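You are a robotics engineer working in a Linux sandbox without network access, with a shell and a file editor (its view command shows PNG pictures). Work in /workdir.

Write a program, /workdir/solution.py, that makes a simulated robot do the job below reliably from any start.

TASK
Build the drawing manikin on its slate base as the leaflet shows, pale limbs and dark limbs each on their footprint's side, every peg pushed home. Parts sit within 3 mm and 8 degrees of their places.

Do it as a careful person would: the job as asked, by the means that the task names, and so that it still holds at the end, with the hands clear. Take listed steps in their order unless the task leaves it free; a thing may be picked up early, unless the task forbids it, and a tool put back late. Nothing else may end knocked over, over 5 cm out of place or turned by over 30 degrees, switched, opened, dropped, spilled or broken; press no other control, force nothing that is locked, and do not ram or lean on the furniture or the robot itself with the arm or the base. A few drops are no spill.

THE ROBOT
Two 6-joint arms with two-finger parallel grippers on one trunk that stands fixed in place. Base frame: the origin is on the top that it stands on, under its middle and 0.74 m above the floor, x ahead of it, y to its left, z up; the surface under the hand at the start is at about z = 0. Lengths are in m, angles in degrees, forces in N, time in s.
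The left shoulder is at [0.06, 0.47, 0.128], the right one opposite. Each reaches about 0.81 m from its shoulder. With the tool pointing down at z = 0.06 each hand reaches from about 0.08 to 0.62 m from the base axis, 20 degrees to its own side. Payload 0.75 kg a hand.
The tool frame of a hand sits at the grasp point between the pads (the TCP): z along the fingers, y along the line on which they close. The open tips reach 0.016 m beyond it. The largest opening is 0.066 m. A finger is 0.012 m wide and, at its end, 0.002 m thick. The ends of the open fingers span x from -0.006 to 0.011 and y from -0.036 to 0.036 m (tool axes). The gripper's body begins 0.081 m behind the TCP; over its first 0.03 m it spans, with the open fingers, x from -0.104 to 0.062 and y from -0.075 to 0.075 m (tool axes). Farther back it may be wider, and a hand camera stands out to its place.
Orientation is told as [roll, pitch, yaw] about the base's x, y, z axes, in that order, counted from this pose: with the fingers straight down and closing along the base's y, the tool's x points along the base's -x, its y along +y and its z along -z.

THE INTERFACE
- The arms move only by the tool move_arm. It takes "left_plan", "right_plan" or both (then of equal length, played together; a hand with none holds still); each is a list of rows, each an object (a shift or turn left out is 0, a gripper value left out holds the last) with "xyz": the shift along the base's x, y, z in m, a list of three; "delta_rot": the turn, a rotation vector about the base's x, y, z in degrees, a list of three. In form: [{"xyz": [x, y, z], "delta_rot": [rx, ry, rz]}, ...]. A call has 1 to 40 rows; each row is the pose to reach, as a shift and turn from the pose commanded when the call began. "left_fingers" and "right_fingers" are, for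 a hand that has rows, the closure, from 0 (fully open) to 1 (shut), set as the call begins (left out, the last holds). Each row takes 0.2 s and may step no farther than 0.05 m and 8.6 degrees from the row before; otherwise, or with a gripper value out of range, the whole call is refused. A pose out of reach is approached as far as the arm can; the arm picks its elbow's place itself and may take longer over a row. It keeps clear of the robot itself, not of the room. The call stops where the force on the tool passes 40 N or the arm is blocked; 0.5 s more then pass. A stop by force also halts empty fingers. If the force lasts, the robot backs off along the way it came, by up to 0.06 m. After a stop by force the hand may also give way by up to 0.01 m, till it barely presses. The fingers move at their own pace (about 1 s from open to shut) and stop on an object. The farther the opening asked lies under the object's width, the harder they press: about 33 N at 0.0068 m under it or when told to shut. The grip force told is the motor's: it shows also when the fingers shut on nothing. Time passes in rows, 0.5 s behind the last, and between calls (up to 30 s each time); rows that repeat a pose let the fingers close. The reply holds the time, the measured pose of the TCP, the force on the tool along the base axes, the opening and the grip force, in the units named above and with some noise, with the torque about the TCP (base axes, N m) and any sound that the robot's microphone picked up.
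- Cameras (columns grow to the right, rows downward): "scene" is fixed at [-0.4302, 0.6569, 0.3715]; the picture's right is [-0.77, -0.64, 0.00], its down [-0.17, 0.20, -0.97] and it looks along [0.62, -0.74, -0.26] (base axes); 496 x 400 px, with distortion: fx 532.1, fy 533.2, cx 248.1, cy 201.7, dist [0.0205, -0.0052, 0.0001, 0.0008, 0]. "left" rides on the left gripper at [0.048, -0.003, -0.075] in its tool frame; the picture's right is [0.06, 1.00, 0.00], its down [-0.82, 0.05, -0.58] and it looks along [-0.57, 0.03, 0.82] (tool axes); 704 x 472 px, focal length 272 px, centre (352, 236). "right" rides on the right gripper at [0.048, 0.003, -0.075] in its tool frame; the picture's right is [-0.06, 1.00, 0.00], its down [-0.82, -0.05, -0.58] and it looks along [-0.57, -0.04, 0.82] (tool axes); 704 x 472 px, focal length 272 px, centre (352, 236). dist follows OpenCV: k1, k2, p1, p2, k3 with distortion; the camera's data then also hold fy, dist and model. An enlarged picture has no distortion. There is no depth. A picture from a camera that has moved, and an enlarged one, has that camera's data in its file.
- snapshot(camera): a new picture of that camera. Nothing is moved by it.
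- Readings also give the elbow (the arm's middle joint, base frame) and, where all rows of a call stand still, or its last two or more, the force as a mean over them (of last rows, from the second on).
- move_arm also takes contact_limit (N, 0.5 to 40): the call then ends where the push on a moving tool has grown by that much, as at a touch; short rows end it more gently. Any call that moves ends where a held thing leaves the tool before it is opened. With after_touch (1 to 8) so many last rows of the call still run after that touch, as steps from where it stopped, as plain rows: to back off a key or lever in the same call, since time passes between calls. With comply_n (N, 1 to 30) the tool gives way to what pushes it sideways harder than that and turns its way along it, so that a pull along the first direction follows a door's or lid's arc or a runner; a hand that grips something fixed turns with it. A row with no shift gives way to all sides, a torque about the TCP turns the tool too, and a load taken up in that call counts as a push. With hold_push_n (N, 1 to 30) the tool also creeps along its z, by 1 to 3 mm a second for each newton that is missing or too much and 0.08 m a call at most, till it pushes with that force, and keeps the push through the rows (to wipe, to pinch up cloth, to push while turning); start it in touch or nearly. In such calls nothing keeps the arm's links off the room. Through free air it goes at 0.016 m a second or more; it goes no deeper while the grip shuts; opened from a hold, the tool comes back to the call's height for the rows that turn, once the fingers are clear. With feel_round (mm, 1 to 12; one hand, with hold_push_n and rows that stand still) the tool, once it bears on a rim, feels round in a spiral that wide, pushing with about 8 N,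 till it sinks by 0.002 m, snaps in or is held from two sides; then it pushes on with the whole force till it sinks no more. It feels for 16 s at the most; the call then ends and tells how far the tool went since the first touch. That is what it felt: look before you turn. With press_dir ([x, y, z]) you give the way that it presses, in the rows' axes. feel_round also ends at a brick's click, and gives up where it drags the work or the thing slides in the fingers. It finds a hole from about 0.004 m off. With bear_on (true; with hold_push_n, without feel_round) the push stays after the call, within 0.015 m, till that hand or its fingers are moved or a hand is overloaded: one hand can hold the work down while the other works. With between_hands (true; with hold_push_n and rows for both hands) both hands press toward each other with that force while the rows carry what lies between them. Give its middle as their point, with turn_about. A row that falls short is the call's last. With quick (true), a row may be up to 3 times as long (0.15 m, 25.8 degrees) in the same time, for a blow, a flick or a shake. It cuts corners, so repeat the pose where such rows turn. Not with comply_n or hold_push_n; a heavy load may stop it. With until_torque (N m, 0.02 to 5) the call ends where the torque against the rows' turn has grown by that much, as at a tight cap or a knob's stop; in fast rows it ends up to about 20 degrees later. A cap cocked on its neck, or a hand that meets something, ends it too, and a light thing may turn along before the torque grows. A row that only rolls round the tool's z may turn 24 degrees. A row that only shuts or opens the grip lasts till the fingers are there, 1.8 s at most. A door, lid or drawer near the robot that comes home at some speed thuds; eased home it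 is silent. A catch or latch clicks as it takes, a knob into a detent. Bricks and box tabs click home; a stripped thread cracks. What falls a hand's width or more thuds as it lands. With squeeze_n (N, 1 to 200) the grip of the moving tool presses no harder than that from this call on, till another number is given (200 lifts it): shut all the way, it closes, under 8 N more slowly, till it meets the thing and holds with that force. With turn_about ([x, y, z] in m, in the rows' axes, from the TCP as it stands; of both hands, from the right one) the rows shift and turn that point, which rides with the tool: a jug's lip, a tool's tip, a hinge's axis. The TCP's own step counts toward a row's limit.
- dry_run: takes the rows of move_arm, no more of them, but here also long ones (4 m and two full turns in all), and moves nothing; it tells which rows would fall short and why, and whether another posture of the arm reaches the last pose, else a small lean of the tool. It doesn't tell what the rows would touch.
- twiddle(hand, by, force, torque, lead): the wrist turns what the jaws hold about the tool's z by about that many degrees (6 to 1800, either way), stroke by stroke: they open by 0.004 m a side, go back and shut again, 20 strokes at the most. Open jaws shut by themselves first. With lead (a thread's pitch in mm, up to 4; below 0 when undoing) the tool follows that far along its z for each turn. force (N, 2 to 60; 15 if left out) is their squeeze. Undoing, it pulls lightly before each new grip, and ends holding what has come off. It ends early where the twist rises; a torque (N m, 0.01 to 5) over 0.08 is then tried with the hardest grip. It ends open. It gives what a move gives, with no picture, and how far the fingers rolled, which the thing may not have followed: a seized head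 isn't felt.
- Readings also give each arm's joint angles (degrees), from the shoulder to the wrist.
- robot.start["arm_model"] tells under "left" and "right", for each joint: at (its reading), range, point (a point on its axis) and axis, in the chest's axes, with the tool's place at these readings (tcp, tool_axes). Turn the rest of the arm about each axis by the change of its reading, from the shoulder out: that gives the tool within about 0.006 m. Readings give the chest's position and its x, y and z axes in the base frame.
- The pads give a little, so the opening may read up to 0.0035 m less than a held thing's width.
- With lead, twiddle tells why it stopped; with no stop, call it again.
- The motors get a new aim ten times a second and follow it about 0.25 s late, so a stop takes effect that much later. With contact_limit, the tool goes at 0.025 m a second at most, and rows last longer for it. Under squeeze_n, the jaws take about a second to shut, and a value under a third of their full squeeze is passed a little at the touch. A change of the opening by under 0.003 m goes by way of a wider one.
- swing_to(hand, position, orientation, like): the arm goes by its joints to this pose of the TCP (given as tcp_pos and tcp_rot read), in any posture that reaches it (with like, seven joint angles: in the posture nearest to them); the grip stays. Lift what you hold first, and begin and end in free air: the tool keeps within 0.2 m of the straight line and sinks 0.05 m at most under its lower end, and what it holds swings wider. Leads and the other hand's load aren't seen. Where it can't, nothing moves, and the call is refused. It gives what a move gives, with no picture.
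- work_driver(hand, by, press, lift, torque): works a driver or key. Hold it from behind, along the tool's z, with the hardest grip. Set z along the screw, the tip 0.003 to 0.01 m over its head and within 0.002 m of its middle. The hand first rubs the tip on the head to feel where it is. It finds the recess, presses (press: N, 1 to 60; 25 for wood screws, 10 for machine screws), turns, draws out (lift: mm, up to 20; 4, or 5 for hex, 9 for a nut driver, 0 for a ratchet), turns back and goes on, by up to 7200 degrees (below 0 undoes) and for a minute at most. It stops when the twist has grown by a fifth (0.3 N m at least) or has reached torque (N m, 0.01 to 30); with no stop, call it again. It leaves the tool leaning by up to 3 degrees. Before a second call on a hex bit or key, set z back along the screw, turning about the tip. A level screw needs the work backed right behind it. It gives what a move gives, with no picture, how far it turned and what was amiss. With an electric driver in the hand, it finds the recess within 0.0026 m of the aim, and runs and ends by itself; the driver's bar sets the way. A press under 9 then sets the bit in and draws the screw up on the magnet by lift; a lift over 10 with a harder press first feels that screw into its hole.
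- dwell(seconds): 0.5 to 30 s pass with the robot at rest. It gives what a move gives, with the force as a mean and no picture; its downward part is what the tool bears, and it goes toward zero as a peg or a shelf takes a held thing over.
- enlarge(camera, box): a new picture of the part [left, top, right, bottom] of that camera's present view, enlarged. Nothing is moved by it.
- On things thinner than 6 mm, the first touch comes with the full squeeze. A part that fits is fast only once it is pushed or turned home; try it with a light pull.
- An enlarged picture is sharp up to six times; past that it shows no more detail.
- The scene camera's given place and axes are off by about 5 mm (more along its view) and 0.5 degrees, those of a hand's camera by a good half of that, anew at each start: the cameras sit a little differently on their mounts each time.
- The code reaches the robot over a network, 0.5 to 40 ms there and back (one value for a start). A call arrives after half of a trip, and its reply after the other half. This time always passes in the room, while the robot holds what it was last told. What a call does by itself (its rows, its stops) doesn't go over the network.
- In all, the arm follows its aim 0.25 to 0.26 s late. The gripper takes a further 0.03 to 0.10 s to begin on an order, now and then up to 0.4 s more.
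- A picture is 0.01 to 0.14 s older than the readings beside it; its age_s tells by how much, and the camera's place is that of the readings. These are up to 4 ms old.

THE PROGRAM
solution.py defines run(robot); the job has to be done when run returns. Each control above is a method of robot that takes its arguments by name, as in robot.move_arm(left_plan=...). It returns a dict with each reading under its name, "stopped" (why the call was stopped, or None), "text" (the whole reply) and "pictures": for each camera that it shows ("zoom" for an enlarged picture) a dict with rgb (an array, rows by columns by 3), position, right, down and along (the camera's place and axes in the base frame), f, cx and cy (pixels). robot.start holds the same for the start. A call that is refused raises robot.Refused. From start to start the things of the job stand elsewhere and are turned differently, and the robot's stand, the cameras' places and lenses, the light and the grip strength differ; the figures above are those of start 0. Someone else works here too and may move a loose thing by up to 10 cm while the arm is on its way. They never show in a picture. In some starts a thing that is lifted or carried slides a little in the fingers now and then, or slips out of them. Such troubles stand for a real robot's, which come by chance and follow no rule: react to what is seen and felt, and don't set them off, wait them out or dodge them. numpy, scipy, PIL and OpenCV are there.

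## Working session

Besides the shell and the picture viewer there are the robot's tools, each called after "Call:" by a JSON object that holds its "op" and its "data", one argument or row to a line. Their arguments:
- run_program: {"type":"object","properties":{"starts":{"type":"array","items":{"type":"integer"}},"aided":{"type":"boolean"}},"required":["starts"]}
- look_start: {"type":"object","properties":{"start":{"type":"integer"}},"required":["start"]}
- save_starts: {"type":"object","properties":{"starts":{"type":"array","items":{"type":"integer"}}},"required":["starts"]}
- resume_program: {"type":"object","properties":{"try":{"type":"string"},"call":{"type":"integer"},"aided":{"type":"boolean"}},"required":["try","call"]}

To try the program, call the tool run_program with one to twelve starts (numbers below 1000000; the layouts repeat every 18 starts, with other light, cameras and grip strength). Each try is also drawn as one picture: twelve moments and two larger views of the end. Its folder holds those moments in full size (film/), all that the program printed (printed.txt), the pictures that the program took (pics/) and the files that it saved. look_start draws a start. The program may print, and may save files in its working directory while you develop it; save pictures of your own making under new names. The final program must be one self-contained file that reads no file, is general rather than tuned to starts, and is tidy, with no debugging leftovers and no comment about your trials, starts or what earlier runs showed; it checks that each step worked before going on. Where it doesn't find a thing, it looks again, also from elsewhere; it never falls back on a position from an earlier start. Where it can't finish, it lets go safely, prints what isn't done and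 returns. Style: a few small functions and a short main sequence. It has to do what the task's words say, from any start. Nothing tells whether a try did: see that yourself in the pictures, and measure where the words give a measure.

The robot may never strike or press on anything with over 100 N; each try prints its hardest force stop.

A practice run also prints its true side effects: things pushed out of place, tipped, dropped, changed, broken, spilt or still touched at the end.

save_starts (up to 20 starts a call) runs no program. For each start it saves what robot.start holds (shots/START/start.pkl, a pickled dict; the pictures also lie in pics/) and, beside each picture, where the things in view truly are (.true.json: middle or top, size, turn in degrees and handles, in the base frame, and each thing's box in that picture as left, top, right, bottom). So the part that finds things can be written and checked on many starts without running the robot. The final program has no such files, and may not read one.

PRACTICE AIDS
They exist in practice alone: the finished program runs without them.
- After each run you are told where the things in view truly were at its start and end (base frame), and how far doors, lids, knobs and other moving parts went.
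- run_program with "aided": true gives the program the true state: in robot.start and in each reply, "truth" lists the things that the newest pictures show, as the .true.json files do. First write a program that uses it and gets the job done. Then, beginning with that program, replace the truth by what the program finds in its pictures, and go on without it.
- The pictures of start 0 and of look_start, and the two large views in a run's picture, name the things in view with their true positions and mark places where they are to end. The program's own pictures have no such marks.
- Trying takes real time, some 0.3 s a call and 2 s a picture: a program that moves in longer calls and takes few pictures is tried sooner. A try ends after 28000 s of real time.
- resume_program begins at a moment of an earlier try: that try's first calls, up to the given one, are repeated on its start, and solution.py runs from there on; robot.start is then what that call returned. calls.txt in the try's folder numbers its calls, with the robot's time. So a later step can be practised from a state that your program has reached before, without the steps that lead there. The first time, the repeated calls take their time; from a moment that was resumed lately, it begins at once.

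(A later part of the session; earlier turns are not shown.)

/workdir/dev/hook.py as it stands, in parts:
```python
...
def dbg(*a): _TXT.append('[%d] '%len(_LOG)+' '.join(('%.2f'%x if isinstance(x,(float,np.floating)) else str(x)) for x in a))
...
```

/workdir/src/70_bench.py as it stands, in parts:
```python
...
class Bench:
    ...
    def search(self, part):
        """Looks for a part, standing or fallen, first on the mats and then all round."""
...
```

```bash
cd /workdir && cat src/35_finding.py src/25_kit.py
```

```text
# ---------------------------------------------------------------- finding things by their wood

WOOD_CODE = {"pale": 1, "dark": 2}


def white_of(view):
    """The colour of the table top, which fills most of a view from above."""
    logs = np.log(view.image + 6).reshape(-1, 3)
    logs = logs[view.image.reshape(-1, 3).max(1) < 248]
    return np.median(logs[logs.mean(1) > np.percentile(logs.mean(1), 75)], 0)


def wood_map(view):
    """For each pixel 0, or 1 if it has the colour of pale wood, or 2 if that of dark wood."""
    red, green, blue = np.moveaxis(np.log(view.image + 6) - view.white, 2, 0)
    warmth = red - blue
    sure = (warmth > 0.14) & (red - green > 0.25 * warmth)
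    sure &= (green - blue > 0.3 * (red - green) - 0.12) & (view.image[..., 0] > 12)
    sure = cv2.morphologyEx(sure.astype(np.uint8), cv2.MORPH_OPEN, np.ones((3, 3)))
    # Glossy rims mirror what the wood stands on, so they need only be warmer than that.
    rim = int(view.focal / 110) * 2 + 1
    ground = cv2.erode(cv2.blur(warmth, (5, 5)), np.ones((3 * rim, 3 * rim)))
    wood = sure | (cv2.dilate(sure, np.ones((rim, rim))) & (warmth > ground + 0.2))
    darkness = cv2.blur(sure * (red - green - 0.53 * warmth), (rim, rim))
    return wood * np.where(darkness > 0, 2, 1)


class Blob:
    """A connected patch of wood colour."""

    def __init__(self, contour, tones):
        corner, size = np.reshape(cv2.boundingRect(contour), (2, 2))
        mask = cv2.fillPoly(np.zeros(size[::-1], np.uint8), [contour - corner], 1)
        self.pixels = np.argwhere(mask)[:, ::-1] + corner
        self.area, self.centre = len(self.pixels), self.pixels.mean(0)
        counts = np.bincount(tones[self.pixels[:, 1], self.pixels[:, 0]], minlength=3)
        self.tone = max(WOOD_CODE, key=lambda tone: counts[WOOD_CODE[tone]])


def blobs_in(view, tone, known=()):
    """The patches of pale or dark wood in a view, leaving out the known things."""
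    tones = view.wood * ~view.covered(known)
    contours = cv2.findContours((tones > 0).astype(np.uint8), cv2.RETR_EXTERNAL,
                                cv2.CHAIN_APPROX_SIMPLE)[0]
    blobs = [Blob(contour, tones) for contour in contours if cv2.contourArea(contour) > 40]
    return [blob for blob in blobs if blob.tone == tone and view.direction(blob.centre)[2] < -0.4]


def guess_base(view):
    """Poses of the base at which a pale and a dark patch would be its two footprints."""
    poses = []
    for pale, dark in product(blobs_in(view, "pale"), blobs_in(view, "dark")):
        a, b = (view.on_level(blob.centre, 22 * MM) for blob in (pale, dark))
        if 22 * MM < np.linalg.norm(b - a) < 52 * MM and 0.55 < pale.area / dark.area < 1.8:
            yaw = np.arctan2(*(b - a)[1::-1])
            poses.append(shift(*(a + b)[:2] / 2) @ turn(z=yaw) @ shift(y=10 * MM))
    return poses


def fit_thing(views, pieces, frame, spread, reach, known=(), pivot=None):
    """The pose near frame that suits the views best, and the share of the outline found there.

    The spread holds three shifts in mm and three turns in degrees, in the pivot's frame.
    The farther the camera has come since a view, the less sure is its place in that view.
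    """
    if pivot is None:
        pivot = shift(*apply(frame, np.vstack([cloud for cloud, _ in pieces]).mean(0)))
    angles = [np.linalg.norm(change(view.camera, views[-1].camera)[3:]) for view in views[:-1]]
    unsure = (0.2 + 1.5 * np.minimum(angles, 1)) * MM

    def moved(values):
        return pivot @ nudge(values[:6]) @ inverse(pivot) @ frame

    def scene(values):
        return [(view, view.bodies([(pieces, shift(*slip) @ moved(values)), *known]))
                for view, slip in zip(views, np.r_[values[6:], 0, 0, 0].reshape(-1, 3))]

    values = fit(scene, np.r_[spread * MM_DEG, np.repeat(unsure, 3)], reach=reach)
    return moved(values), support(scene(values), [0])


def surest(findings):
    """From pairs of a finding and the belief in it, the one that is borne out best."""
    return max(findings, key=lambda pair: pair[1], default=(None, 0))


def see_base(view):
    """The pose of the bare base, or None."""
    frame, share = surest(fit_thing([view], BASE_PIECES, guess, (12, 12, 15, 4, 4, 4), 20)
                          for guess in guess_base(view))
    return frame if share > 0.55 else None


class Stencil:
    """The wood in a view, for trying many poses of a part against it at once."""

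    def __init__(self, view, part, known):
        self.view, self.part, self.blobs = view, part, blobs_in(view, part.tone, known)
        self.worth = 0.3 * (view.wood > 0)
        for blob in self.blobs:
            away = np.linalg.norm(view.on_level(blob.centre, 0.03) - view.camera[:3, 3])
            largest = np.prod(np.sort(np.ptp(part.cloud, axis=0))[1:] * view.focal / away)
            self.worth[blob.pixels[:, 1], blob.pixels[:, 0]] = np.clip(1.2 * largest / blob.area, 0.3, 1)
        self.fingers = view.covered([])
        solid = (self.worth > 0) | self.fingers
        self.depth = distance_transform_edt(solid) - distance_transform_edt(~solid)

    def seeds(self, random, freedom):
        """Random poses of the part's middle that show in wood which no known thing accounts for."""
        for blob in self.blobs:
            for x, y in random.choice(blob.pixels, int(6 * freedom.sum() ** 2)):
                height = MAT_TOP + self.part.middle[2] * (1 - random.random() * freedom[2])
                if self.depth[y, x] > self.view.focal / 200:
                    spin = turn(*random.normal(size=3) * 2 * freedom[3:])
                    yield shift(*self.view.on_level((x, y), height)) @ spin

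    def merits(self, frames):
        """For each pose of the part's middle: how well its beads fill wood, and the share in view."""
        view, beads, frames = self.view, self.part.beads, inverse(self.view.camera) @ frames
        axes, middles = frames[:, :3, :3], frames[:, None, :3, 3]
        points = (beads[:, :3] - self.part.middle) @ axes.transpose(0, 2, 1) + middles
        pixels = np.round(view.pixels(points)).astype(int)
        x, y = np.moveaxis(np.clip(pixels, 0, view.size - 1), 2, 0)
        framed = (pixels[..., 0] == x) & (pixels[..., 1] == y) & ~self.fingers[y, x]
        room = (self.depth[y, x] * points[..., 2] / view.focal - beads[:, 3]) / (2 * MM)
        sight, size = middles @ axes, self.part.cloud.std(0)
        breadth = np.linalg.norm(sight * size.min() / size, axis=2) / np.linalg.norm(sight, axis=2)
        merit = breadth * self.worth[y, x] * (np.exp(-room**2) + np.exp(np.minimum(room, 0)))
        return ((merit + np.clip(room / 2, -3, 0)) * framed).mean(1), framed.mean(1)


def likely_poses(views, part, known, freedom):
    """A few poses in which a part would account for wood that the known things leave over."""
    random, stencils = np.random.default_rng(0), [Stencil(view, part, known) for view in views]
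    frames = np.reshape([seed for s in stencils for seed in s.seeds(random, freedom)], (-1, 4, 4))
    scores, poses = np.full(len(frames), -np.inf), []
    for size in np.geomspace(1, 0.05, int(5 * freedom.sum() ** 2)) if len(frames) else ():
        steps = random.normal(size=(len(frames), 6)) * size * freedom * (6, 6, 6, 30, 30, 30) * MM_DEG
        tried = frames.copy()
        tried[:, :3, :3] = Rotation.from_rotvec(steps[:, 3:]).as_matrix() @ frames[:, :3, :3]
        tried[:, :3, 3] += steps[:, :3]
        merit, shown = np.sum([stencil.merits(tried) for stencil in stencils], 0)
        new = merit / (shown + 1) - (shown < 0.95)
        frames[new > scores], scores = tried[new > scores], np.maximum(new, scores)
        kept = np.argsort(-scores)[:int(2000 * size)]
        frames, scores = frames[kept], scores[kept]
    for frame in frames[scores > 0.2]:
        beside = [other for other in poses if distance(frame, other @ shift(*part.middle)) < 0.03]
        frame = frame @ shift(*-part.middle)
        if len(beside) < 4 and all(part.apart(frame, other) > 8 * MM for other in beside):
            poses.append(frame)
    return poses[:8]


def agreement(views, part, frame, known):
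    """How well a part's silhouettes agree with the patches of wood that they lie on, 0 to 1."""
    shares, weights = [0], [20]
    for view in views:
        free = ~view.covered(known)
        shows = paint(view, silhouettes(view, view.bodies([(part.pieces, frame)])))[..., 0] == 1
        shows &= free
        patches = cv2.connectedComponents(((view.wood > 0) & free).astype(np.uint8))[1]
        touched = np.isin(patches, np.unique(patches[shows])) & (patches > 0)
        same = shows & (view.wood == WOOD_CODE[part.tone])
        shares.append(same.sum() / max((shows | touched).sum(), 1))
        weights.append(shows.sum())
    return np.average(shares, weights=weights)


ON_A_MAT, UPRIGHT, ANY_WAY = np.array([(1, 1, 0, 0, 0, 1), (1, 1, 0.5, 0, 0, 1), (1, 1, 1, 1, 1, 1)])


def see_part(views, part, known, freedom):
    """The best pose of a part over several views, and how well the pictures bear it out."""
    def refined(guess):
        spread = np.r_[3, 3, 3, 0.3 + 12 * freedom[3:]]
        frame, share = fit_thing(views, part.pieces, guess, spread, int(views[-1].focal / 35))
        return frame, np.sqrt(share * agreement(views, part, frame, known))

    fits = [refined(guess) for guess in likely_poses(views, part, known, freedom)]
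    for tip in 18 * DEG * np.array([(1, 0), (-1, 0), (0, 1), (0, -1)]) if freedom[3] else ():
        frame, belief = surest(fits)
        if 0.4 < belief < 0.88:
            middle = shift(*apply(frame, part.middle))
            fits.append(refined(middle @ turn(*tip) @ inverse(middle) @ frame))
    return surest(fits)


def see_fallen(views, part, known):
    """The same for a part that may stand or lie, on a mat or beside it."""
    standing, lying = (see_part(views, part, known, freedom) for freedom in (UPRIGHT, ANY_WAY))
    return lying if lying[1] > standing[1] + 0.04 and lean_of(lying[0]) > 8 * DEG else standing


# ---------------------------------------------------------------- the parts and their places

# The leaflet's order: each kind with the place of its socket on the dark side (x, z in mm).
LEAFLET = [("foot", 17, 22), ("shin", 17, 48), ("thigh", 17, 122), ("pelvis", 0, 200),
           ("chest", 0, 250), ("neck", 0, 312), ("head", 0, 330), ("upper arm", 43, 290),
           ("forearm", 97, 305.5), ("hand", 97, 361.5)]
# These kinds slide home and keep some play (three shifts in mm, three turns); the others snap.
PLAY = {"pelvis": (0.3, 0.3, 0.2, 0.3, 0.4, 0.8), "upper arm": (0.15, 0.15, 0.2, 0.5, 0.7, 1.5),
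        "forearm": (0.15, 0.15, 0.2, 0.5, 0.5, 0.01), "hand": (0.15, 0.15, 0.2, 0.7, 0.7, 8)}
OUTBOARD_KINDS = ("forearm", "hand")
ARM_KINDS = ("upper arm", *OUTBOARD_KINDS)
ROUND_KINDS = ("shin", "thigh", "neck", "head", "forearm")


def beads_in(cloud):
    """Balls (x, y, z and radius) that roughly fill a convex piece."""
    faces = ConvexHull(cloud).equations
    grid = np.array(list(product(*np.linspace(cloud.min(0), cloud.max(0), 15).T)))
    balls = np.c_[grid, -(grid @ faces[:, :3].T + faces[:, 3]).max(1)]
    balls, beads = balls[balls[:, 3] > 0.45 * balls[:, 3].max()], []
    while len(balls):
        beads.append(balls[balls[:, 3].argmax()])
        extent = np.linalg.norm(balls[:, :3] - beads[-1][:3], axis=1) + balls[:, 3]
        balls = balls[extent > 1.4 * beads[-1][3] + MM]
    return np.array(beads)


class Part:
    """One part: its shape, its place on the base, and where it was last seen lying loose."""

    def __init__(self, kind, tone, place):
        self.kind, self.tone, self.place = kind, tone, place
        self.name = f"{tone} {kind}" if place[0, 3] else kind
        self.pieces = [(cloud, tone) for cloud in SHAPES[kind]]
        self.coarse = [cloud if len(cloud) < 50 else cloud[::3] for cloud in SHAPES[kind]]
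        self.cloud = np.vstack(self.coarse)
        volumes = [ConvexHull(cloud).volume for cloud in self.coarse]
        self.volume = sum(volumes)
        self.middle = np.average([cloud.mean(0) for cloud in self.coarse], 0, volumes)
        self.beads = np.vstack([beads_in(cloud) for cloud in self.coarse])
        sole = self.cloud[self.cloud[:, 2] < 0.1 * MM]
        self.steady = 0.6 * np.arctan2(np.ptp(sole, axis=0)[:2].min() / 2, self.middle[2])
        self.round = kind in ROUND_KINDS
        self.peg_length = {"foot": 8, "upper arm": 15.3}.get(kind, 10.5) * MM
        self.carrier = None  # the part on whose peg it goes
        self.pose = self.first_pose = None  # while it is loose
        self.taken_at = []  # the tool's poses in all tries to pick it up
        self.mounted = self.snapped = self.home = False

    def note(self, frame):
        """Notes where it is; of the poses that look alike, always the same one."""
        self.pose = max((frame @ twist for twist in self.alike()), key=lambda f: f[0, 0] - f[1, 0])
        if self.first_pose is None and lean_of(frame) < 8 * DEG:
            self.first_pose = self.pose

    def stands(self, frame):
        """Whether it comes to stand upright if it is let go in this pose."""
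        return lean_of(frame) < self.steady

    def rests_on(self, other):
        return self is other or (self.carrier is not None and self.carrier.rests_on(other))

    def alike(self, step=15 * DEG):
        """The turns about its axis after which it looks the same."""
        if not self.round:
            step = np.pi if self.kind in ("pelvis", "chest") else 2 * np.pi
        return [turn(z=angle) for angle in np.arange(0, 2 * np.pi - 1e-6, step)]

    def apart(self, one, other):
        """How far its points lie from each other in two poses, at most."""
        points = self.cloud[::7] * ([0, 0, 1] if self.round else 1)
        return min(np.linalg.norm(apply(one @ twist, points) - apply(other, points), axis=1).max()
                   for twist in self.alike(2 * np.pi))


def kit():
    parts = []
    for kind, x, z in LEAFLET:
        for tone, side in (("pale", -1), ("dark", 1)) if x else (("pale", 0),):
            # Elbows point outward and thumbs inward.
            about = np.pi * ((kind, tone) in (("upper arm", "pale"), ("hand", "dark")))
            parts.append(Part(kind, tone, shift(side * x * MM, 0, z * MM) @ turn(z=about)))
    for number, part in enumerate(parts[2:], 2):
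        part.carrier = min(parts[:number], key=lambda other: np.linalg.norm(
            apply(other.place, other.cloud) - part.place[:3, 3], axis=1).min())
    return parts
```

```bash
cd /workdir && python3 - <<'E'
import glob,re,collections
d=collections.defaultdict(list)
for f in sorted(glob.glob('runs/042*/dbg.txt')):
    part=None
    for l in open(f):
        m=re.search(r'===== (.*) \d+',l)
        if m: part=m.group(1)
        m=re.search(r'\] figure \[.*?\] (\S+)',l)
        if m: d[part].append((float(m.group(1)),f.split('/')[1][9:]))
for p,v in d.items(): print(p,len(v),sorted(v)[:5])
E
grep -c "MISSED" runs/042*/dbg.txt | tr '\n' ' '; echo; grep -c "RESEAT" runs/042*/dbg.txt | tr '\n' ' '; echo; grep TROUBLE runs/042*/dbg.txt | grep -v start74 | cut -c1-160
```

```text
pale foot 24 [(0.82, '105'), (0.83, '102'), (0.83, '103'), (0.83, '105'), (0.83, '120')]
dark foot 24 [(0.84, '120'), (0.84, '78'), (0.85, '103'), (0.85, '105'), (0.85, '74')]
pale shin 24 [(0.53, '106'), (0.55, '105'), (0.55, '74'), (0.55, '97'), (0.56, '80')]
dark shin 32 [(0.57, '82'), (0.62, '106'), (0.65, '106'), (0.65, '106'), (0.65, '106')]
pale thigh 24 [(0.66, '106'), (0.71, '105'), (0.71, '80'), (0.74, '86'), (0.75, '74')]
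dark thigh 24 [(0.61, '76'), (0.61, '86'), (0.62, '103'), (0.62, '106'), (0.64, '78')]
pelvis 24 [(0.73, '97'), (0.74, '106'), (0.75, '105'), (0.76, '80'), (0.78, '120')]
chest 24 [(0.7, '76'), (0.79, '102'), (0.8, '120'), (0.82, '82'), (0.83, '80')]
neck 24 [(0.84, '74'), (0.84, '97'), (0.85, '80'), (0.86, '105'), (0.86, '106')]
head 30 [(0.0, '74'), (0.0, '74'), (0.0, '74'), (0.0, '74'), (0.0, '74')]
pale upper arm 22 [(0.74, '102'), (0.75, '76'), (0.77, '82'), (0.77, '86'), (0.79, '106')]
dark upper arm 24 [(0.6, '120'), (0.61, '102'), (0.68, '97'), (0.7, '105'), (0.73, '76')]
pale forearm 22 [(0.73, '86'), (0.78, '106'), (0.79, '103'), (0.8, '76'), (0.82, '120')]
dark forearm 22 [(0.61, '76'), (0.64, '76'), (0.67, '82'), (0.67, '86'), (0.67, '86')]
pale hand 22 [(0.77, '103'), (0.79, '106'), (0.79, '86'), (0.8, '120'), (0.8, '80')]
dark hand 22 [(0.69, '82'), (0.73, '105'), (0.74, '120'), (0.75, '76'), (0.77, '82')]
runs/042_start102/dbg.txt:0 runs/042_start103/dbg.txt:0 runs/042_start105/dbg.txt:0 runs/042_start106/dbg.txt:4 runs/042_start120/dbg.txt:0 runs/042_start74/dbg.txt:0 runs/042_start76/dbg.txt:0 runs/042_start78/dbg.txt:0 runs/042_start80/dbg.txt:0 runs/042_start82/dbg.txt:0 runs/042_start86/dbg.txt:0 runs/042_start97/dbg.txt:0 
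runs/042_start102/dbg.txt:1 runs/042_start103/dbg.txt:0 runs/042_start105/dbg.txt:0 runs/042_start106/dbg.txt:1 runs/042_start120/dbg.txt:2 runs/042_start74/dbg.txt:0 runs/042_start76/dbg.txt:1 runs/042_start78/dbg.txt:0 runs/042_start80/dbg.txt:0 runs/042_start82/dbg.txt:0 runs/042_start86/dbg.txt:0 runs/042_start97/dbg.txt:0 
runs/042_start102/dbg.txt:[767] TROUBLE the right hand falls short
runs/042_start106/dbg.txt:[93] TROUBLE the dark foot is not where it was
runs/042_start106/dbg.txt:[572] TROUBLE the right hand falls short
runs/042_start120/dbg.txt:[60] TROUBLE the pale foot is not where it was
runs/042_start76/dbg.txt:[463] TROUBLE the dark upper arm does not show in the hand
runs/042_start78/dbg.txt:[95] TROUBLE the dark foot is not where it was
runs/042_start80/dbg.txt:[470] TROUBLE stopped in row 12 (right hand): the held thing left the tool; the commanded pose is now the measured one
runs/042_start86/dbg.txt:[308] TROUBLE stopped in row 12 (right hand): the held thing left the tool; the commanded pose is now the measured one
```

```bash
cd /workdir && cat src/70_bench.py
```

```text
# ---------------------------------------------------------------- the figure so far

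class Figure:
    """The base and the parts that are mounted on it, each with its play on its peg."""

    def __init__(self, parts, base, play=()):
        self.parts, self.base, self.play = parts, base, dict(play)

    def mounted(self):
        return [part for part in self.parts if part.mounted]

    def seat(self, part):
        """The pose in which a part sits squarely on its carrier."""
        if part.carrier is None:
            return self.base @ part.place
        return self.pose(part.carrier) @ inverse(part.carrier.place) @ part.place

    def pose(self, part):
        return self.seat(part) @ nudge(self.play[part]) if part in self.play else self.seat(part)

    def things(self):
        return [(BASE_PIECES, self.base)] + [(part.pieces, self.pose(part)) for part in self.mounted()]

    def sights(self, views):
        things = self.things()
        return [(view, view.bodies(things)) for view in views]

    def shows(self, views, part):
        """How well the views bear out a mounted part, or the base if the part is None."""
        return support(self.sights(views), [([None] + self.mounted()).index(part)])

    def fitted(self, views, part, doubt=4.0, tipping=0.4):
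        """The figure as the views show it, sought within some mm of doubt round a part's place."""
        spreads = {other: np.array(PLAY.get(other.kind, (0.2,) * 6)) for other in self.mounted()
                   if other.kind in PLAY or other is part}
        for other, spread in spreads.items():
            spread[2] = 2.5 if other is part else spread[2]
            spread[4] = tipping if other.kind == "pelvis" else spread[4]
        spread = np.ravel(np.array([(doubt,) * 3 + (0.3, 0.3, 0.5), *spreads.values()]) * MM_DEG)
        spread = np.append(spread, [0.5 * MM] * 3)  # for the camera's place in the earlier views

        def varied(values, view=views[-1]):
            values = np.pad(values, (0, len(spread) - len(values)))
            first, *others = values[:-3].reshape(-1, 6)
            base = self.base @ part.place @ nudge(first) @ inverse(part.place)
            slip = values[-3:] * (view is not views[-1])
            return Figure(self.parts, shift(*slip) @ base, zip(spreads, others))

        def scene(values):
            return [sight for view in views for sight in varied(values, view).sights([view])]

        rough = fit(scene, spread[:12], reach=60, blurs=(4,))
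        return varied(fit(scene, spread, np.pad(rough, (0, len(spread) - len(rough)))))

    def refound(self, view):
        """The figure with its base where a wide view shows it, also if it was pushed aside."""
        pieces = [(apply(inverse(self.base) @ frame, cloud), tone)
                  for pieces, frame in self.things()[:5] for cloud, tone in pieces]
        steps = product(np.linspace(-0.1, 0.1, 7), np.linspace(-0.1, 0.1, 7), (0, -0.3, 0.3))
        findings = []
        for x, y, yaw in sorted(steps, key=lambda step: np.linalg.norm(step * np.array([1, 1, 0.2]))):
            guess = shift(x, y) @ levelled(self.base, 0) @ turn(z=yaw)
            base = fit_thing([view], pieces, guess, (12, 12, 2, 0.3, 0.3, 6), 40)[0]
            findings.append((base, Figure(self.parts, base).shows([view], None)))
            if findings[-1][1] > 0.55:
                break
        base, share = surest(findings)
        if share < 0.4:
            raise Trouble("the base is not in sight")
        return Figure(self.parts, base)


# ---------------------------------------------------------------- what is where

# Points of an arm's own side to look at (x, y), each with the tool's tilt in degrees.
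NEAR_VIEWS = [(0.08, 0.3, -20), (0.15, 0.15, -5), (0.16, 0.25, -5), (0.19, 0.32, -18)]
FAR_VIEWS = [(0.03, 0.14, -5), (0.12, 0.03, 20), (0.28, 0.04, 15), (0.3, 0.18, 0), (0.4, 0.32, 0),
             (0.28, 0.42, -10), (0.45, 0.52, 0), (0.22, 0.6, -10)]
PINNED_KINDS = ("shin", "thigh", "neck", "head", "forearm", "hand")  # the mats have pins for them


class Bench:
    """The arms and what they have seen of the figure and the loose parts."""

    def __init__(self, robot):
        self.arms = [Arm(robot, side) for side in SIDES]
        self.parts = kit()
        self.figure = None
        self.grip = None  # of the hand that is at work

    def arms_for(self, frame):
        """Both arms, first the one on whose side of the base a frame lies."""
        return sorted(self.arms, key=lambda arm: (self.figure.base - frame)[1, 3] * SIDES[arm.side])

    def undone(self):
        return [part for part in self.parts if not part.home]

    def things(self, but=None):
        loose = [(part.pieces, part.pose) for part in self.parts if part.pose is not None]
        return [thing for thing in self.figure.things() + loose
                if but is None or thing[0] is not but.pieces]

    def obstacles(self, but=None):
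        pins = [apply(part.first_pose, loft([0, 8], 3, section=SQUARE)) for part in self.parts
                if part.kind in PINNED_KINDS and part.first_pose is not None
                and (part.pose is None or part.apart(part.pose, part.first_pose) > 12 * MM)]
        things = [apply(frame, scatter(pieces)) for pieces, frame in self.things(but)]
        return np.vstack([FIXTURES, apply(self.figure.base, BASE_RIM), *pins, *things])

    def move(self, arm, goal, load=(), opening=None):
        path = route(arm.side, arm.goal, goal, hand_solid(OPEN, load), self.obstacles())
        arm.play(path + [goal], opening)
        if arm.adrift:
            arm.swing(goal)

    def park(self, arm):
        if np.abs(change(arm.goal, rest_pose(arm.side))).max() > 0.01:
            self.move(arm, rest_pose(arm.side))

    def travel(self, arm, goal, load=(), opening=None):
        """Takes a hand through free air to a pose, once the other hand is out of the way."""
        self.park(next(other for other in self.arms if other is not arm))
        self.move(arm, goal, load, opening)

    def face(self, arm, point, away, swerves, tilt):
        """Takes a hand to where it sees a point, about from one of the wanted sides (degrees)."""
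        hand, obstacles, options = hand_solid(OPEN), self.obstacles(), []
        for swerve, aside, lean in product(swerves, range(-45, 46, 15), range(-20, 41, 10)):
            tool = vantage(arm.side, point, (swerve + aside) * DEG, (tilt + lean) * DEG, away)
            if hand.lowest(tool) > OVER_PARTS:
                cost = pass_cost(arm.side, [tool], hand, obstacles, 45 * MM)
                options.append((cost + (aside / 10) ** 2 + (lean / 10) ** 2, tool))
        for tool in cheapest_first(options)[:1]:
            self.travel(arm, tool, opening=OPEN)
            return True
        return False

    def survey(self, arms, places):
        """Looks over the arms' own sides of the table and notes the parts that stand there."""
        views = {arm: [arm.look() for x, y, tilt in places
                       if self.face(arm, np.array([x, y * SIDES[arm.side], 0.02]), 0.3, [0], tilt)]
                 for arm in arms}
        for part in self.parts:
            if places is NEAR_VIEWS and part.pose is not None and self.arms_for(part.pose)[0] in arms:
                part.pose = None
        largest_first = sorted(self.parts, key=lambda part: -part.volume)
        for least, part in product((0.75, 0.6), largest_first):
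            if part.pose is None and not part.mounted:
                frame, belief = surest(see_part(views[arm], part, self.things(), ON_A_MAT) for arm in arms)
                if belief > least:
                    dbg('seen',part.name,belief,chk(None,part,frame))
                    part.note(frame)
        return views

    def examine(self, part, frame):
        """Looks closely, from several sides, at what may be a part, and notes how it lies."""
        arm = self.arms_for(frame)[0]
        around = apply(frame, part.middle) + box(*[(-45, 45)] * 2, (0,))
        views = [arm.look(around) for swerve, tilt in ((-70, 20), (0, -15), (70, 20))
                 if self.face(arm, around.mean(0), 0.24, [swerve], tilt)]
        frame, belief = see_fallen(views, part, self.things(but=part))
        if frame is not None: dbg('examined',part.name,belief,lean_of(frame)/DEG,chk(arm,part,frame))
        part.pose = None
        if belief > 0.6:
            part.note(frame)

    def search(self, part):
        """Looks for a part, standing or fallen, first on the mats and then all round."""
        side = self.figure.base @ part.place if part.first_pose is None else part.first_pose
        for places, arm in product((NEAR_VIEWS, FAR_VIEWS), self.arms_for(side)):
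            views = self.survey([arm], places)[arm]
            frame, belief = see_fallen(views, part, self.things(but=part))
            if frame is not None: dbg('fallen',part.name,belief,lean_of(frame)/DEG,chk(arm,part,frame))
            if belief > 0.45:
                self.examine(part, frame)
            if part.pose is not None:
                return
        raise Trouble(f"the {part.name} is nowhere to be seen")

    def free_spots(self, arm, part):
        """Points of an arm's mat, between the places where the parts first stood, the freest first."""
        obstacles, spots = self.obstacles(but=part)[:, :2], []
        stood = [other.first_pose[:2, 3] for other in self.parts
                 if other.first_pose is not None and self.arms_for(other.first_pose)[0] is arm]
        between = [(2 * a + b) / 3 for a, b in product(stood, stood)]
        for spot in sorted(between, key=lambda spot: -np.linalg.norm(obstacles - spot, axis=1).min()):
            if all(np.linalg.norm(spot - other) > 25 * MM for other in spots):
                spots.append(spot)
        return spots
```

```bash
cd /workdir && for r in runs/042*; do awk '/===== head/{p=1} /===== pale upper/{p=0} p&&/\] figure/{match($0,/\] [0-9.]+ pp/); printf "%s ", substr($0,RSTART+2,4)}' $r/dbg.txt; echo $r; done; grep -n -B22 -A3 "MISSED" runs/042_start106/dbg.txt | cut -c1-130 | head -90
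```

```text
0.72 0.81 runs/042_start102
0.78 0.81 runs/042_start103
0.75 0.83 runs/042_start105
0.68 0.81 runs/042_start106
0.70 0.80 runs/042_start120
0.38 0.00 0.00 0.00 0.00 0.00 0.00 0.00 runs/042_start74
0.73 0.80 runs/042_start76
0.76 0.83 runs/042_start78
0.73 0.70 runs/042_start80
0.68 0.78 runs/042_start82
0.80 0.83 runs/042_start86
0.73 0.79 runs/042_start97
143-[181] route 0.00 22.00 114.00
144-[182] route 0.00 22.00 114.00
145-[184] locate [ 0.04  0.42 -0.1   0.09  0.22  0.  ] 0.71 0.94 
146-[187] locate [ 0.54 -0.31  0.91 -0.   -0.02  0.  ] 0.71 0.91 
147-[190] grasp err [ 0.22 -0.03  0.24 -0.02 -0.07 -0.34]
148-[191] width 20.50 22.00
149-[192] route 0.00 22.00 102.97
150-[195] figure [-0.69  0.45  1.05 -0.06 -0.14  0.25] 0.74 
151-[195] held [-0.17 -0.03  0.3  -1.18 -0.17  0.53] 0.63
152-[197] figure [ 0.71 -0.46 -0.06 -0.06 -0.05  0.01] 0.65 
153-[197] held [-0.4  -0.42 -4.2  -1.04  1.8   0.41] 0.71
154-[198] down [ 0.68  0.25 21.44 -0.05 -0.25  0.26] 0.00 [5.5, 12.3, -0.9] 
155-[199] down [ 0.67  0.33 17.59  0.05 -0.    0.02] 0.00 [1.2, 0.6, 5.0] 
156-[200] down [ 0.43  1.07 14.59  0.23  0.08 -0.17] 0.00 [2.2, 3.3, 6.7] 
157-[201] down [ 0.35  1.54 14.51  0.31 -0.09 -0.04] 0.00 [1.0, 0.4, 8.7] 
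158-[202] down [ 0.34  1.55 14.42  0.31 -0.09 -0.14] 0.90 [-0.4, -1.5, 5.9] 
159-[203] down [ 0.35  1.35 14.32  0.31 -0.09 -0.14] 1.80 [2.4, 6.4, 10.6] 
160-[204] down [ 0.3   1.07 14.29  0.35  0.02 -0.01] 2.70 [3.9, 5.7, 11.9] 
161-[205] down [ 0.31  0.91 14.19  0.27 -0.01 -0.11] 3.60 [3.5, 6.8, 14.2] 
162-[206] down [ 0.22 -0.77 13.84 -0.26 -0.04  0.06] 4 [-1.3, -2.2, 9.2] 
163-[207] down [-0.23 -0.75 13.81 -0.22  0.06  0.39] 4 [1.5, 2.3, 15.0] 
164-[208] down [-0.47 -0.42 13.83 -0.16  0.22 -0.17] 4 [3.7, 3.6, 15.6] 
165:[208] MISSED 
166-[211] figure [-0.33  0.46  0.12  0.04  0.03  0.01] 0.78 
167-[211] held [-0.13  0.84  0.11  2.37  0.04 -0.92] 0.67
168-[213] figure [ 0.26 -0.58 -0.19 -0.06 -0.03 -0.01] 0.65 
169-[213] held [-1.16 -0.45 -1.86 -1.16  3.23  0.24] 0.63
170-[214] down [ 1.41  0.65 19.56 -0.36  0.02 -0.05] 0.00 [5.1, 11.9, -0.3] 
171-[215] down [ 1.    0.6  16.8   0.26 -0.22  0.05] 0.00 [3.2, 6.5, -3.1] 
172-[216] down [ 0.44  1.17 16.7   0.53 -0.11  0.05] 0.00 [1.4, 1.4, 8.5] 
173-[217] down [ 0.36  1.24 16.51  0.5  -0.01 -0.21] 0.90 [0.3, -3.1, 8.2] 
174-[218] down [ 0.15  1.1  16.42  0.27 -0.21 -0.15] 1.80 [-1.4, -2.8, 8.2] 
175-[219] down [ 0.12  0.9  16.39  0.29  0.   -0.27] 2.70 [1.1, 2.2, 12.6] 
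176-[220] down [ 0.18  0.66 16.37  0.25  0.08 -0.23] 3.60 [0.6, 2.6, 14.1] 
177-[221] down [ 0.35  0.41 16.18  0.13 -0.17  0.09] 4 [-1.2, -2.1, 11.4] 
178-[222] down [ 0.24  0.09 16.26 -0.03 -0.04 -0.03] 4 [-1.9, -4.9, 11.4] 
179-[223] down [ 0.08  0.16 16.22  0.1   0.1   0.21] 4 [1.2, 1.8, 15.4] 
180:[223] MISSED 
181-[226] figure [-0.29  0.74  0.58  0.05 -0.   -0.02] 0.80 
182-[226] held [ 1.72 -0.02  3.66  0.33 -0.83 -0.46] 0.62
183-[228] figure [ 0.34 -0.66 -0.46 -0.02 -0.01  0.03] 0.62 
184-[228] held [ 0.18 -0.29 -0.05 -0.4  -0.68  0.25] 0.60
185-[229] down [ 0.24  0.67 17.67  0.09 -0.07  0.02] 0.00 [2.4, 1.0, 5.2] 
186-[230] down [ 0.58  0.29 14.27 -0.05 -0.23 -0.22] 0.00 [1.1, -0.6, 6.6] 
187-[231] down [ 0.51  0.82 14.13  0.14  0.05 -0.14] 0.00 [-0.9, -1.6, 7.8] 
188-[232] down [ 0.48  1.01 14.03  0.25 -0.02  0.22] 0.90 [0.5, 2.2, 10.1] 
189-[233] down [ 0.37  1.15 13.78  0.43 -0.14 -0.05] 1.80 [3.5, 6.7, 11.3] 
190-[234] down [ 0.3   1.22 13.87  0.39 -0.05 -0.12] 2.70 [-0.6, -0.7, 8.9] 
191-[235] down [ 0.34  0.65 13.86  0.3  -0.09 -0.02] 3.60 [0.8, 1.0, 10.9] 
192-[236] down [ 0.34  0.55 13.75  0.3  -0.09 -0.02] 4 [0.7, 2.6, 11.7] 
193-[237] down [ 0.2   0.35 13.94  0.17 -0.05  0.02] 4 [-1.2, -2.5, 8.4] 
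194-[238] down [ 0.17 -0.25 13.91  0.04 -0.    0.06] 4 [-2.3, -2.9, 10.0] 
195:[238] MISSED 
196-[241] figure [-0.59  0.42  0.36  0.    0.01 -0.12] 0.79 
197-[241] held [-0.    0.44  0.46  0.82 -0.13 -0.41] 0.62
198-[243] figure [ 0.41 -0.53 -0.24 -0.01  0.02  0.09] 0.65 
199-[243] held [-0.15 -0.59 -0.05 -0.92  0.28  0.31] 0.63
200-[244] down [ 0.23 -0.16 16.41 -0.13  0.05 -0.06] 0.00 [6.0, 12.9, 0.0] 
201-[245] down [ 1.01  0.22 13.65  0.19 -0.22 -0.11] 0.00 [0.7, -0.5, 6.9] 
202-[246] down [ 0.87  0.75 13.55  0.37 -0.15 -0.01] 0.00 [-2.3, -5.5, 4.0] 
203-[247] down [ 0.79  0.82 13.54  0.33 -0.06 -0.17] 0.90 [-2.3, -6.1, 3.9] 
204-[248] down [ 0.81  0.52 13.4   0.08  0.03 -0.09] 1.80 [-0.1, 0.0, 8.4] 
205-[249] down [ 0.81  0.42 13.4   0.08  0.03 -0.09] 2.70 [2.4, 4.4, 9.4] 
206-[250] down [ 0.86  0.52 13.32  0.21 -0.02 -0.13] 3.60 [4.9, 6.7, 13.8] 
207-[251] down [ 0.75  0.52 13.33  0.21 -0.01 -0.23] 4 [1.2, 1.6, 14.3] 
208-[252] down [ 0.82  0.56 13.33  0.24 -0.1  -0.07] 4 [3.6, 4.7, 15.3] 
209-[253] down [ 0.58  0.26 13.21  0.11 -0.06 -0.03] 4 [1.2, 0.9, 10.6] 
210:[253] MISSED 
211-[256] figure [-0.45  0.45 -0.15  0.02  0.   -0.05] 0.78 
212-[256] held [ 0.2   0.55 -0.03  0.69 -1.82 -0.28] 0.64
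213-[258] figure [ 0.59 -0.38  0.26 -0.01  0.01  0.04] 0.65 
```

```bash
cd /workdir && export OMP_NUM_THREADS=1 && sed -n 213,235p runs/042_start106/dbg.txt | cut -c1-130; python3 dev/ov.py runs/042_start106 2 1 195 197 228 258 2>&1 | tail -3
```

```text
[258] figure [ 0.59 -0.38  0.26 -0.01  0.01  0.04] 0.65 
[258] held [ 0.13 -0.36 -1.61 -0.34  1.94  0.29] 0.70
[259] down [ 2.45 -0.18 17.11 -0.21 -0.16  0.09] 0.00 [5.2, 12.4, -1.6] 
[260] down [ 1.29  0.97 14.77  0.54 -0.14 -0.32] 0.00 [4.1, 4.7, 5.6] 
[261] down [ 0.87  1.08 14.78  0.4  -0.3  -0.16] 0.00 [-3.2, -8.4, 2.2] 
[262] down [-0.06 -0.37 11.94 -0.2   0.04  0.16] 0.90 [-0.3, -1.0, 1.6] 
[263] down [-0.23 -0.47 11.42 -0.21  0.03  0.36] 0.90 [1.7, 2.5, 5.8] 
[264] down [-0.02 -0.43  9.56 -0.03 -0.09 -0.02] 0.90 [1.4, 2.7, 3.8] 
[265] down [-0.28 -0.56  7.33  0.05 -0.07  0.08] 0.90 [1.8, 2.7, 4.6] 
[266] down [-0.18 -0.11  5.69 -0.15  0.16 -0.2 ] 0.90 [-2.0, -5.5, 2.2] 
[267] down [ 0.29 -0.6   5.31  0.19  0.1  -0.08] 0.00 [0.9, -0.4, 7.9] 
[268] NOTE move_arm {'heard': 'snap'}
[268] down [ 0.33 -0.43  4.59  0.15  0.18 -0.14] 2.10 [-1.2, -7.6, 11.9] 
[272] route 0.00 22.00 114.00
[276] check [-0.02  0.07 -0.03 -0.03 -0.04 -0.01] 0.82 0.66  ds(-0.0,-0.0,-0.0,-0.0)
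[276] ===== pale thigh 276
[276] costs [0.24 0.38 0.54 0.61]
[278] grip left 25.00 [-57.75   6.65 119.51 -14.33  30.7   28.45] [-78.49  12.03  88.35  -0.34  54.24   0.55]
[278] route 0.00 22.00 114.00
[279] route 0.00 22.00 114.00
[281] locate [ 0.78  0.5  -0.04  0.01 -0.11  0.  ] 0.88 0.98 
[284] locate [-0.48 -0.73 -0.3   0.19  0.05  0.  ] 0.87 0.98 
[285] grasp err [ 0.88 -0.19 -0.27  0.14 -0.19  0.11]
```

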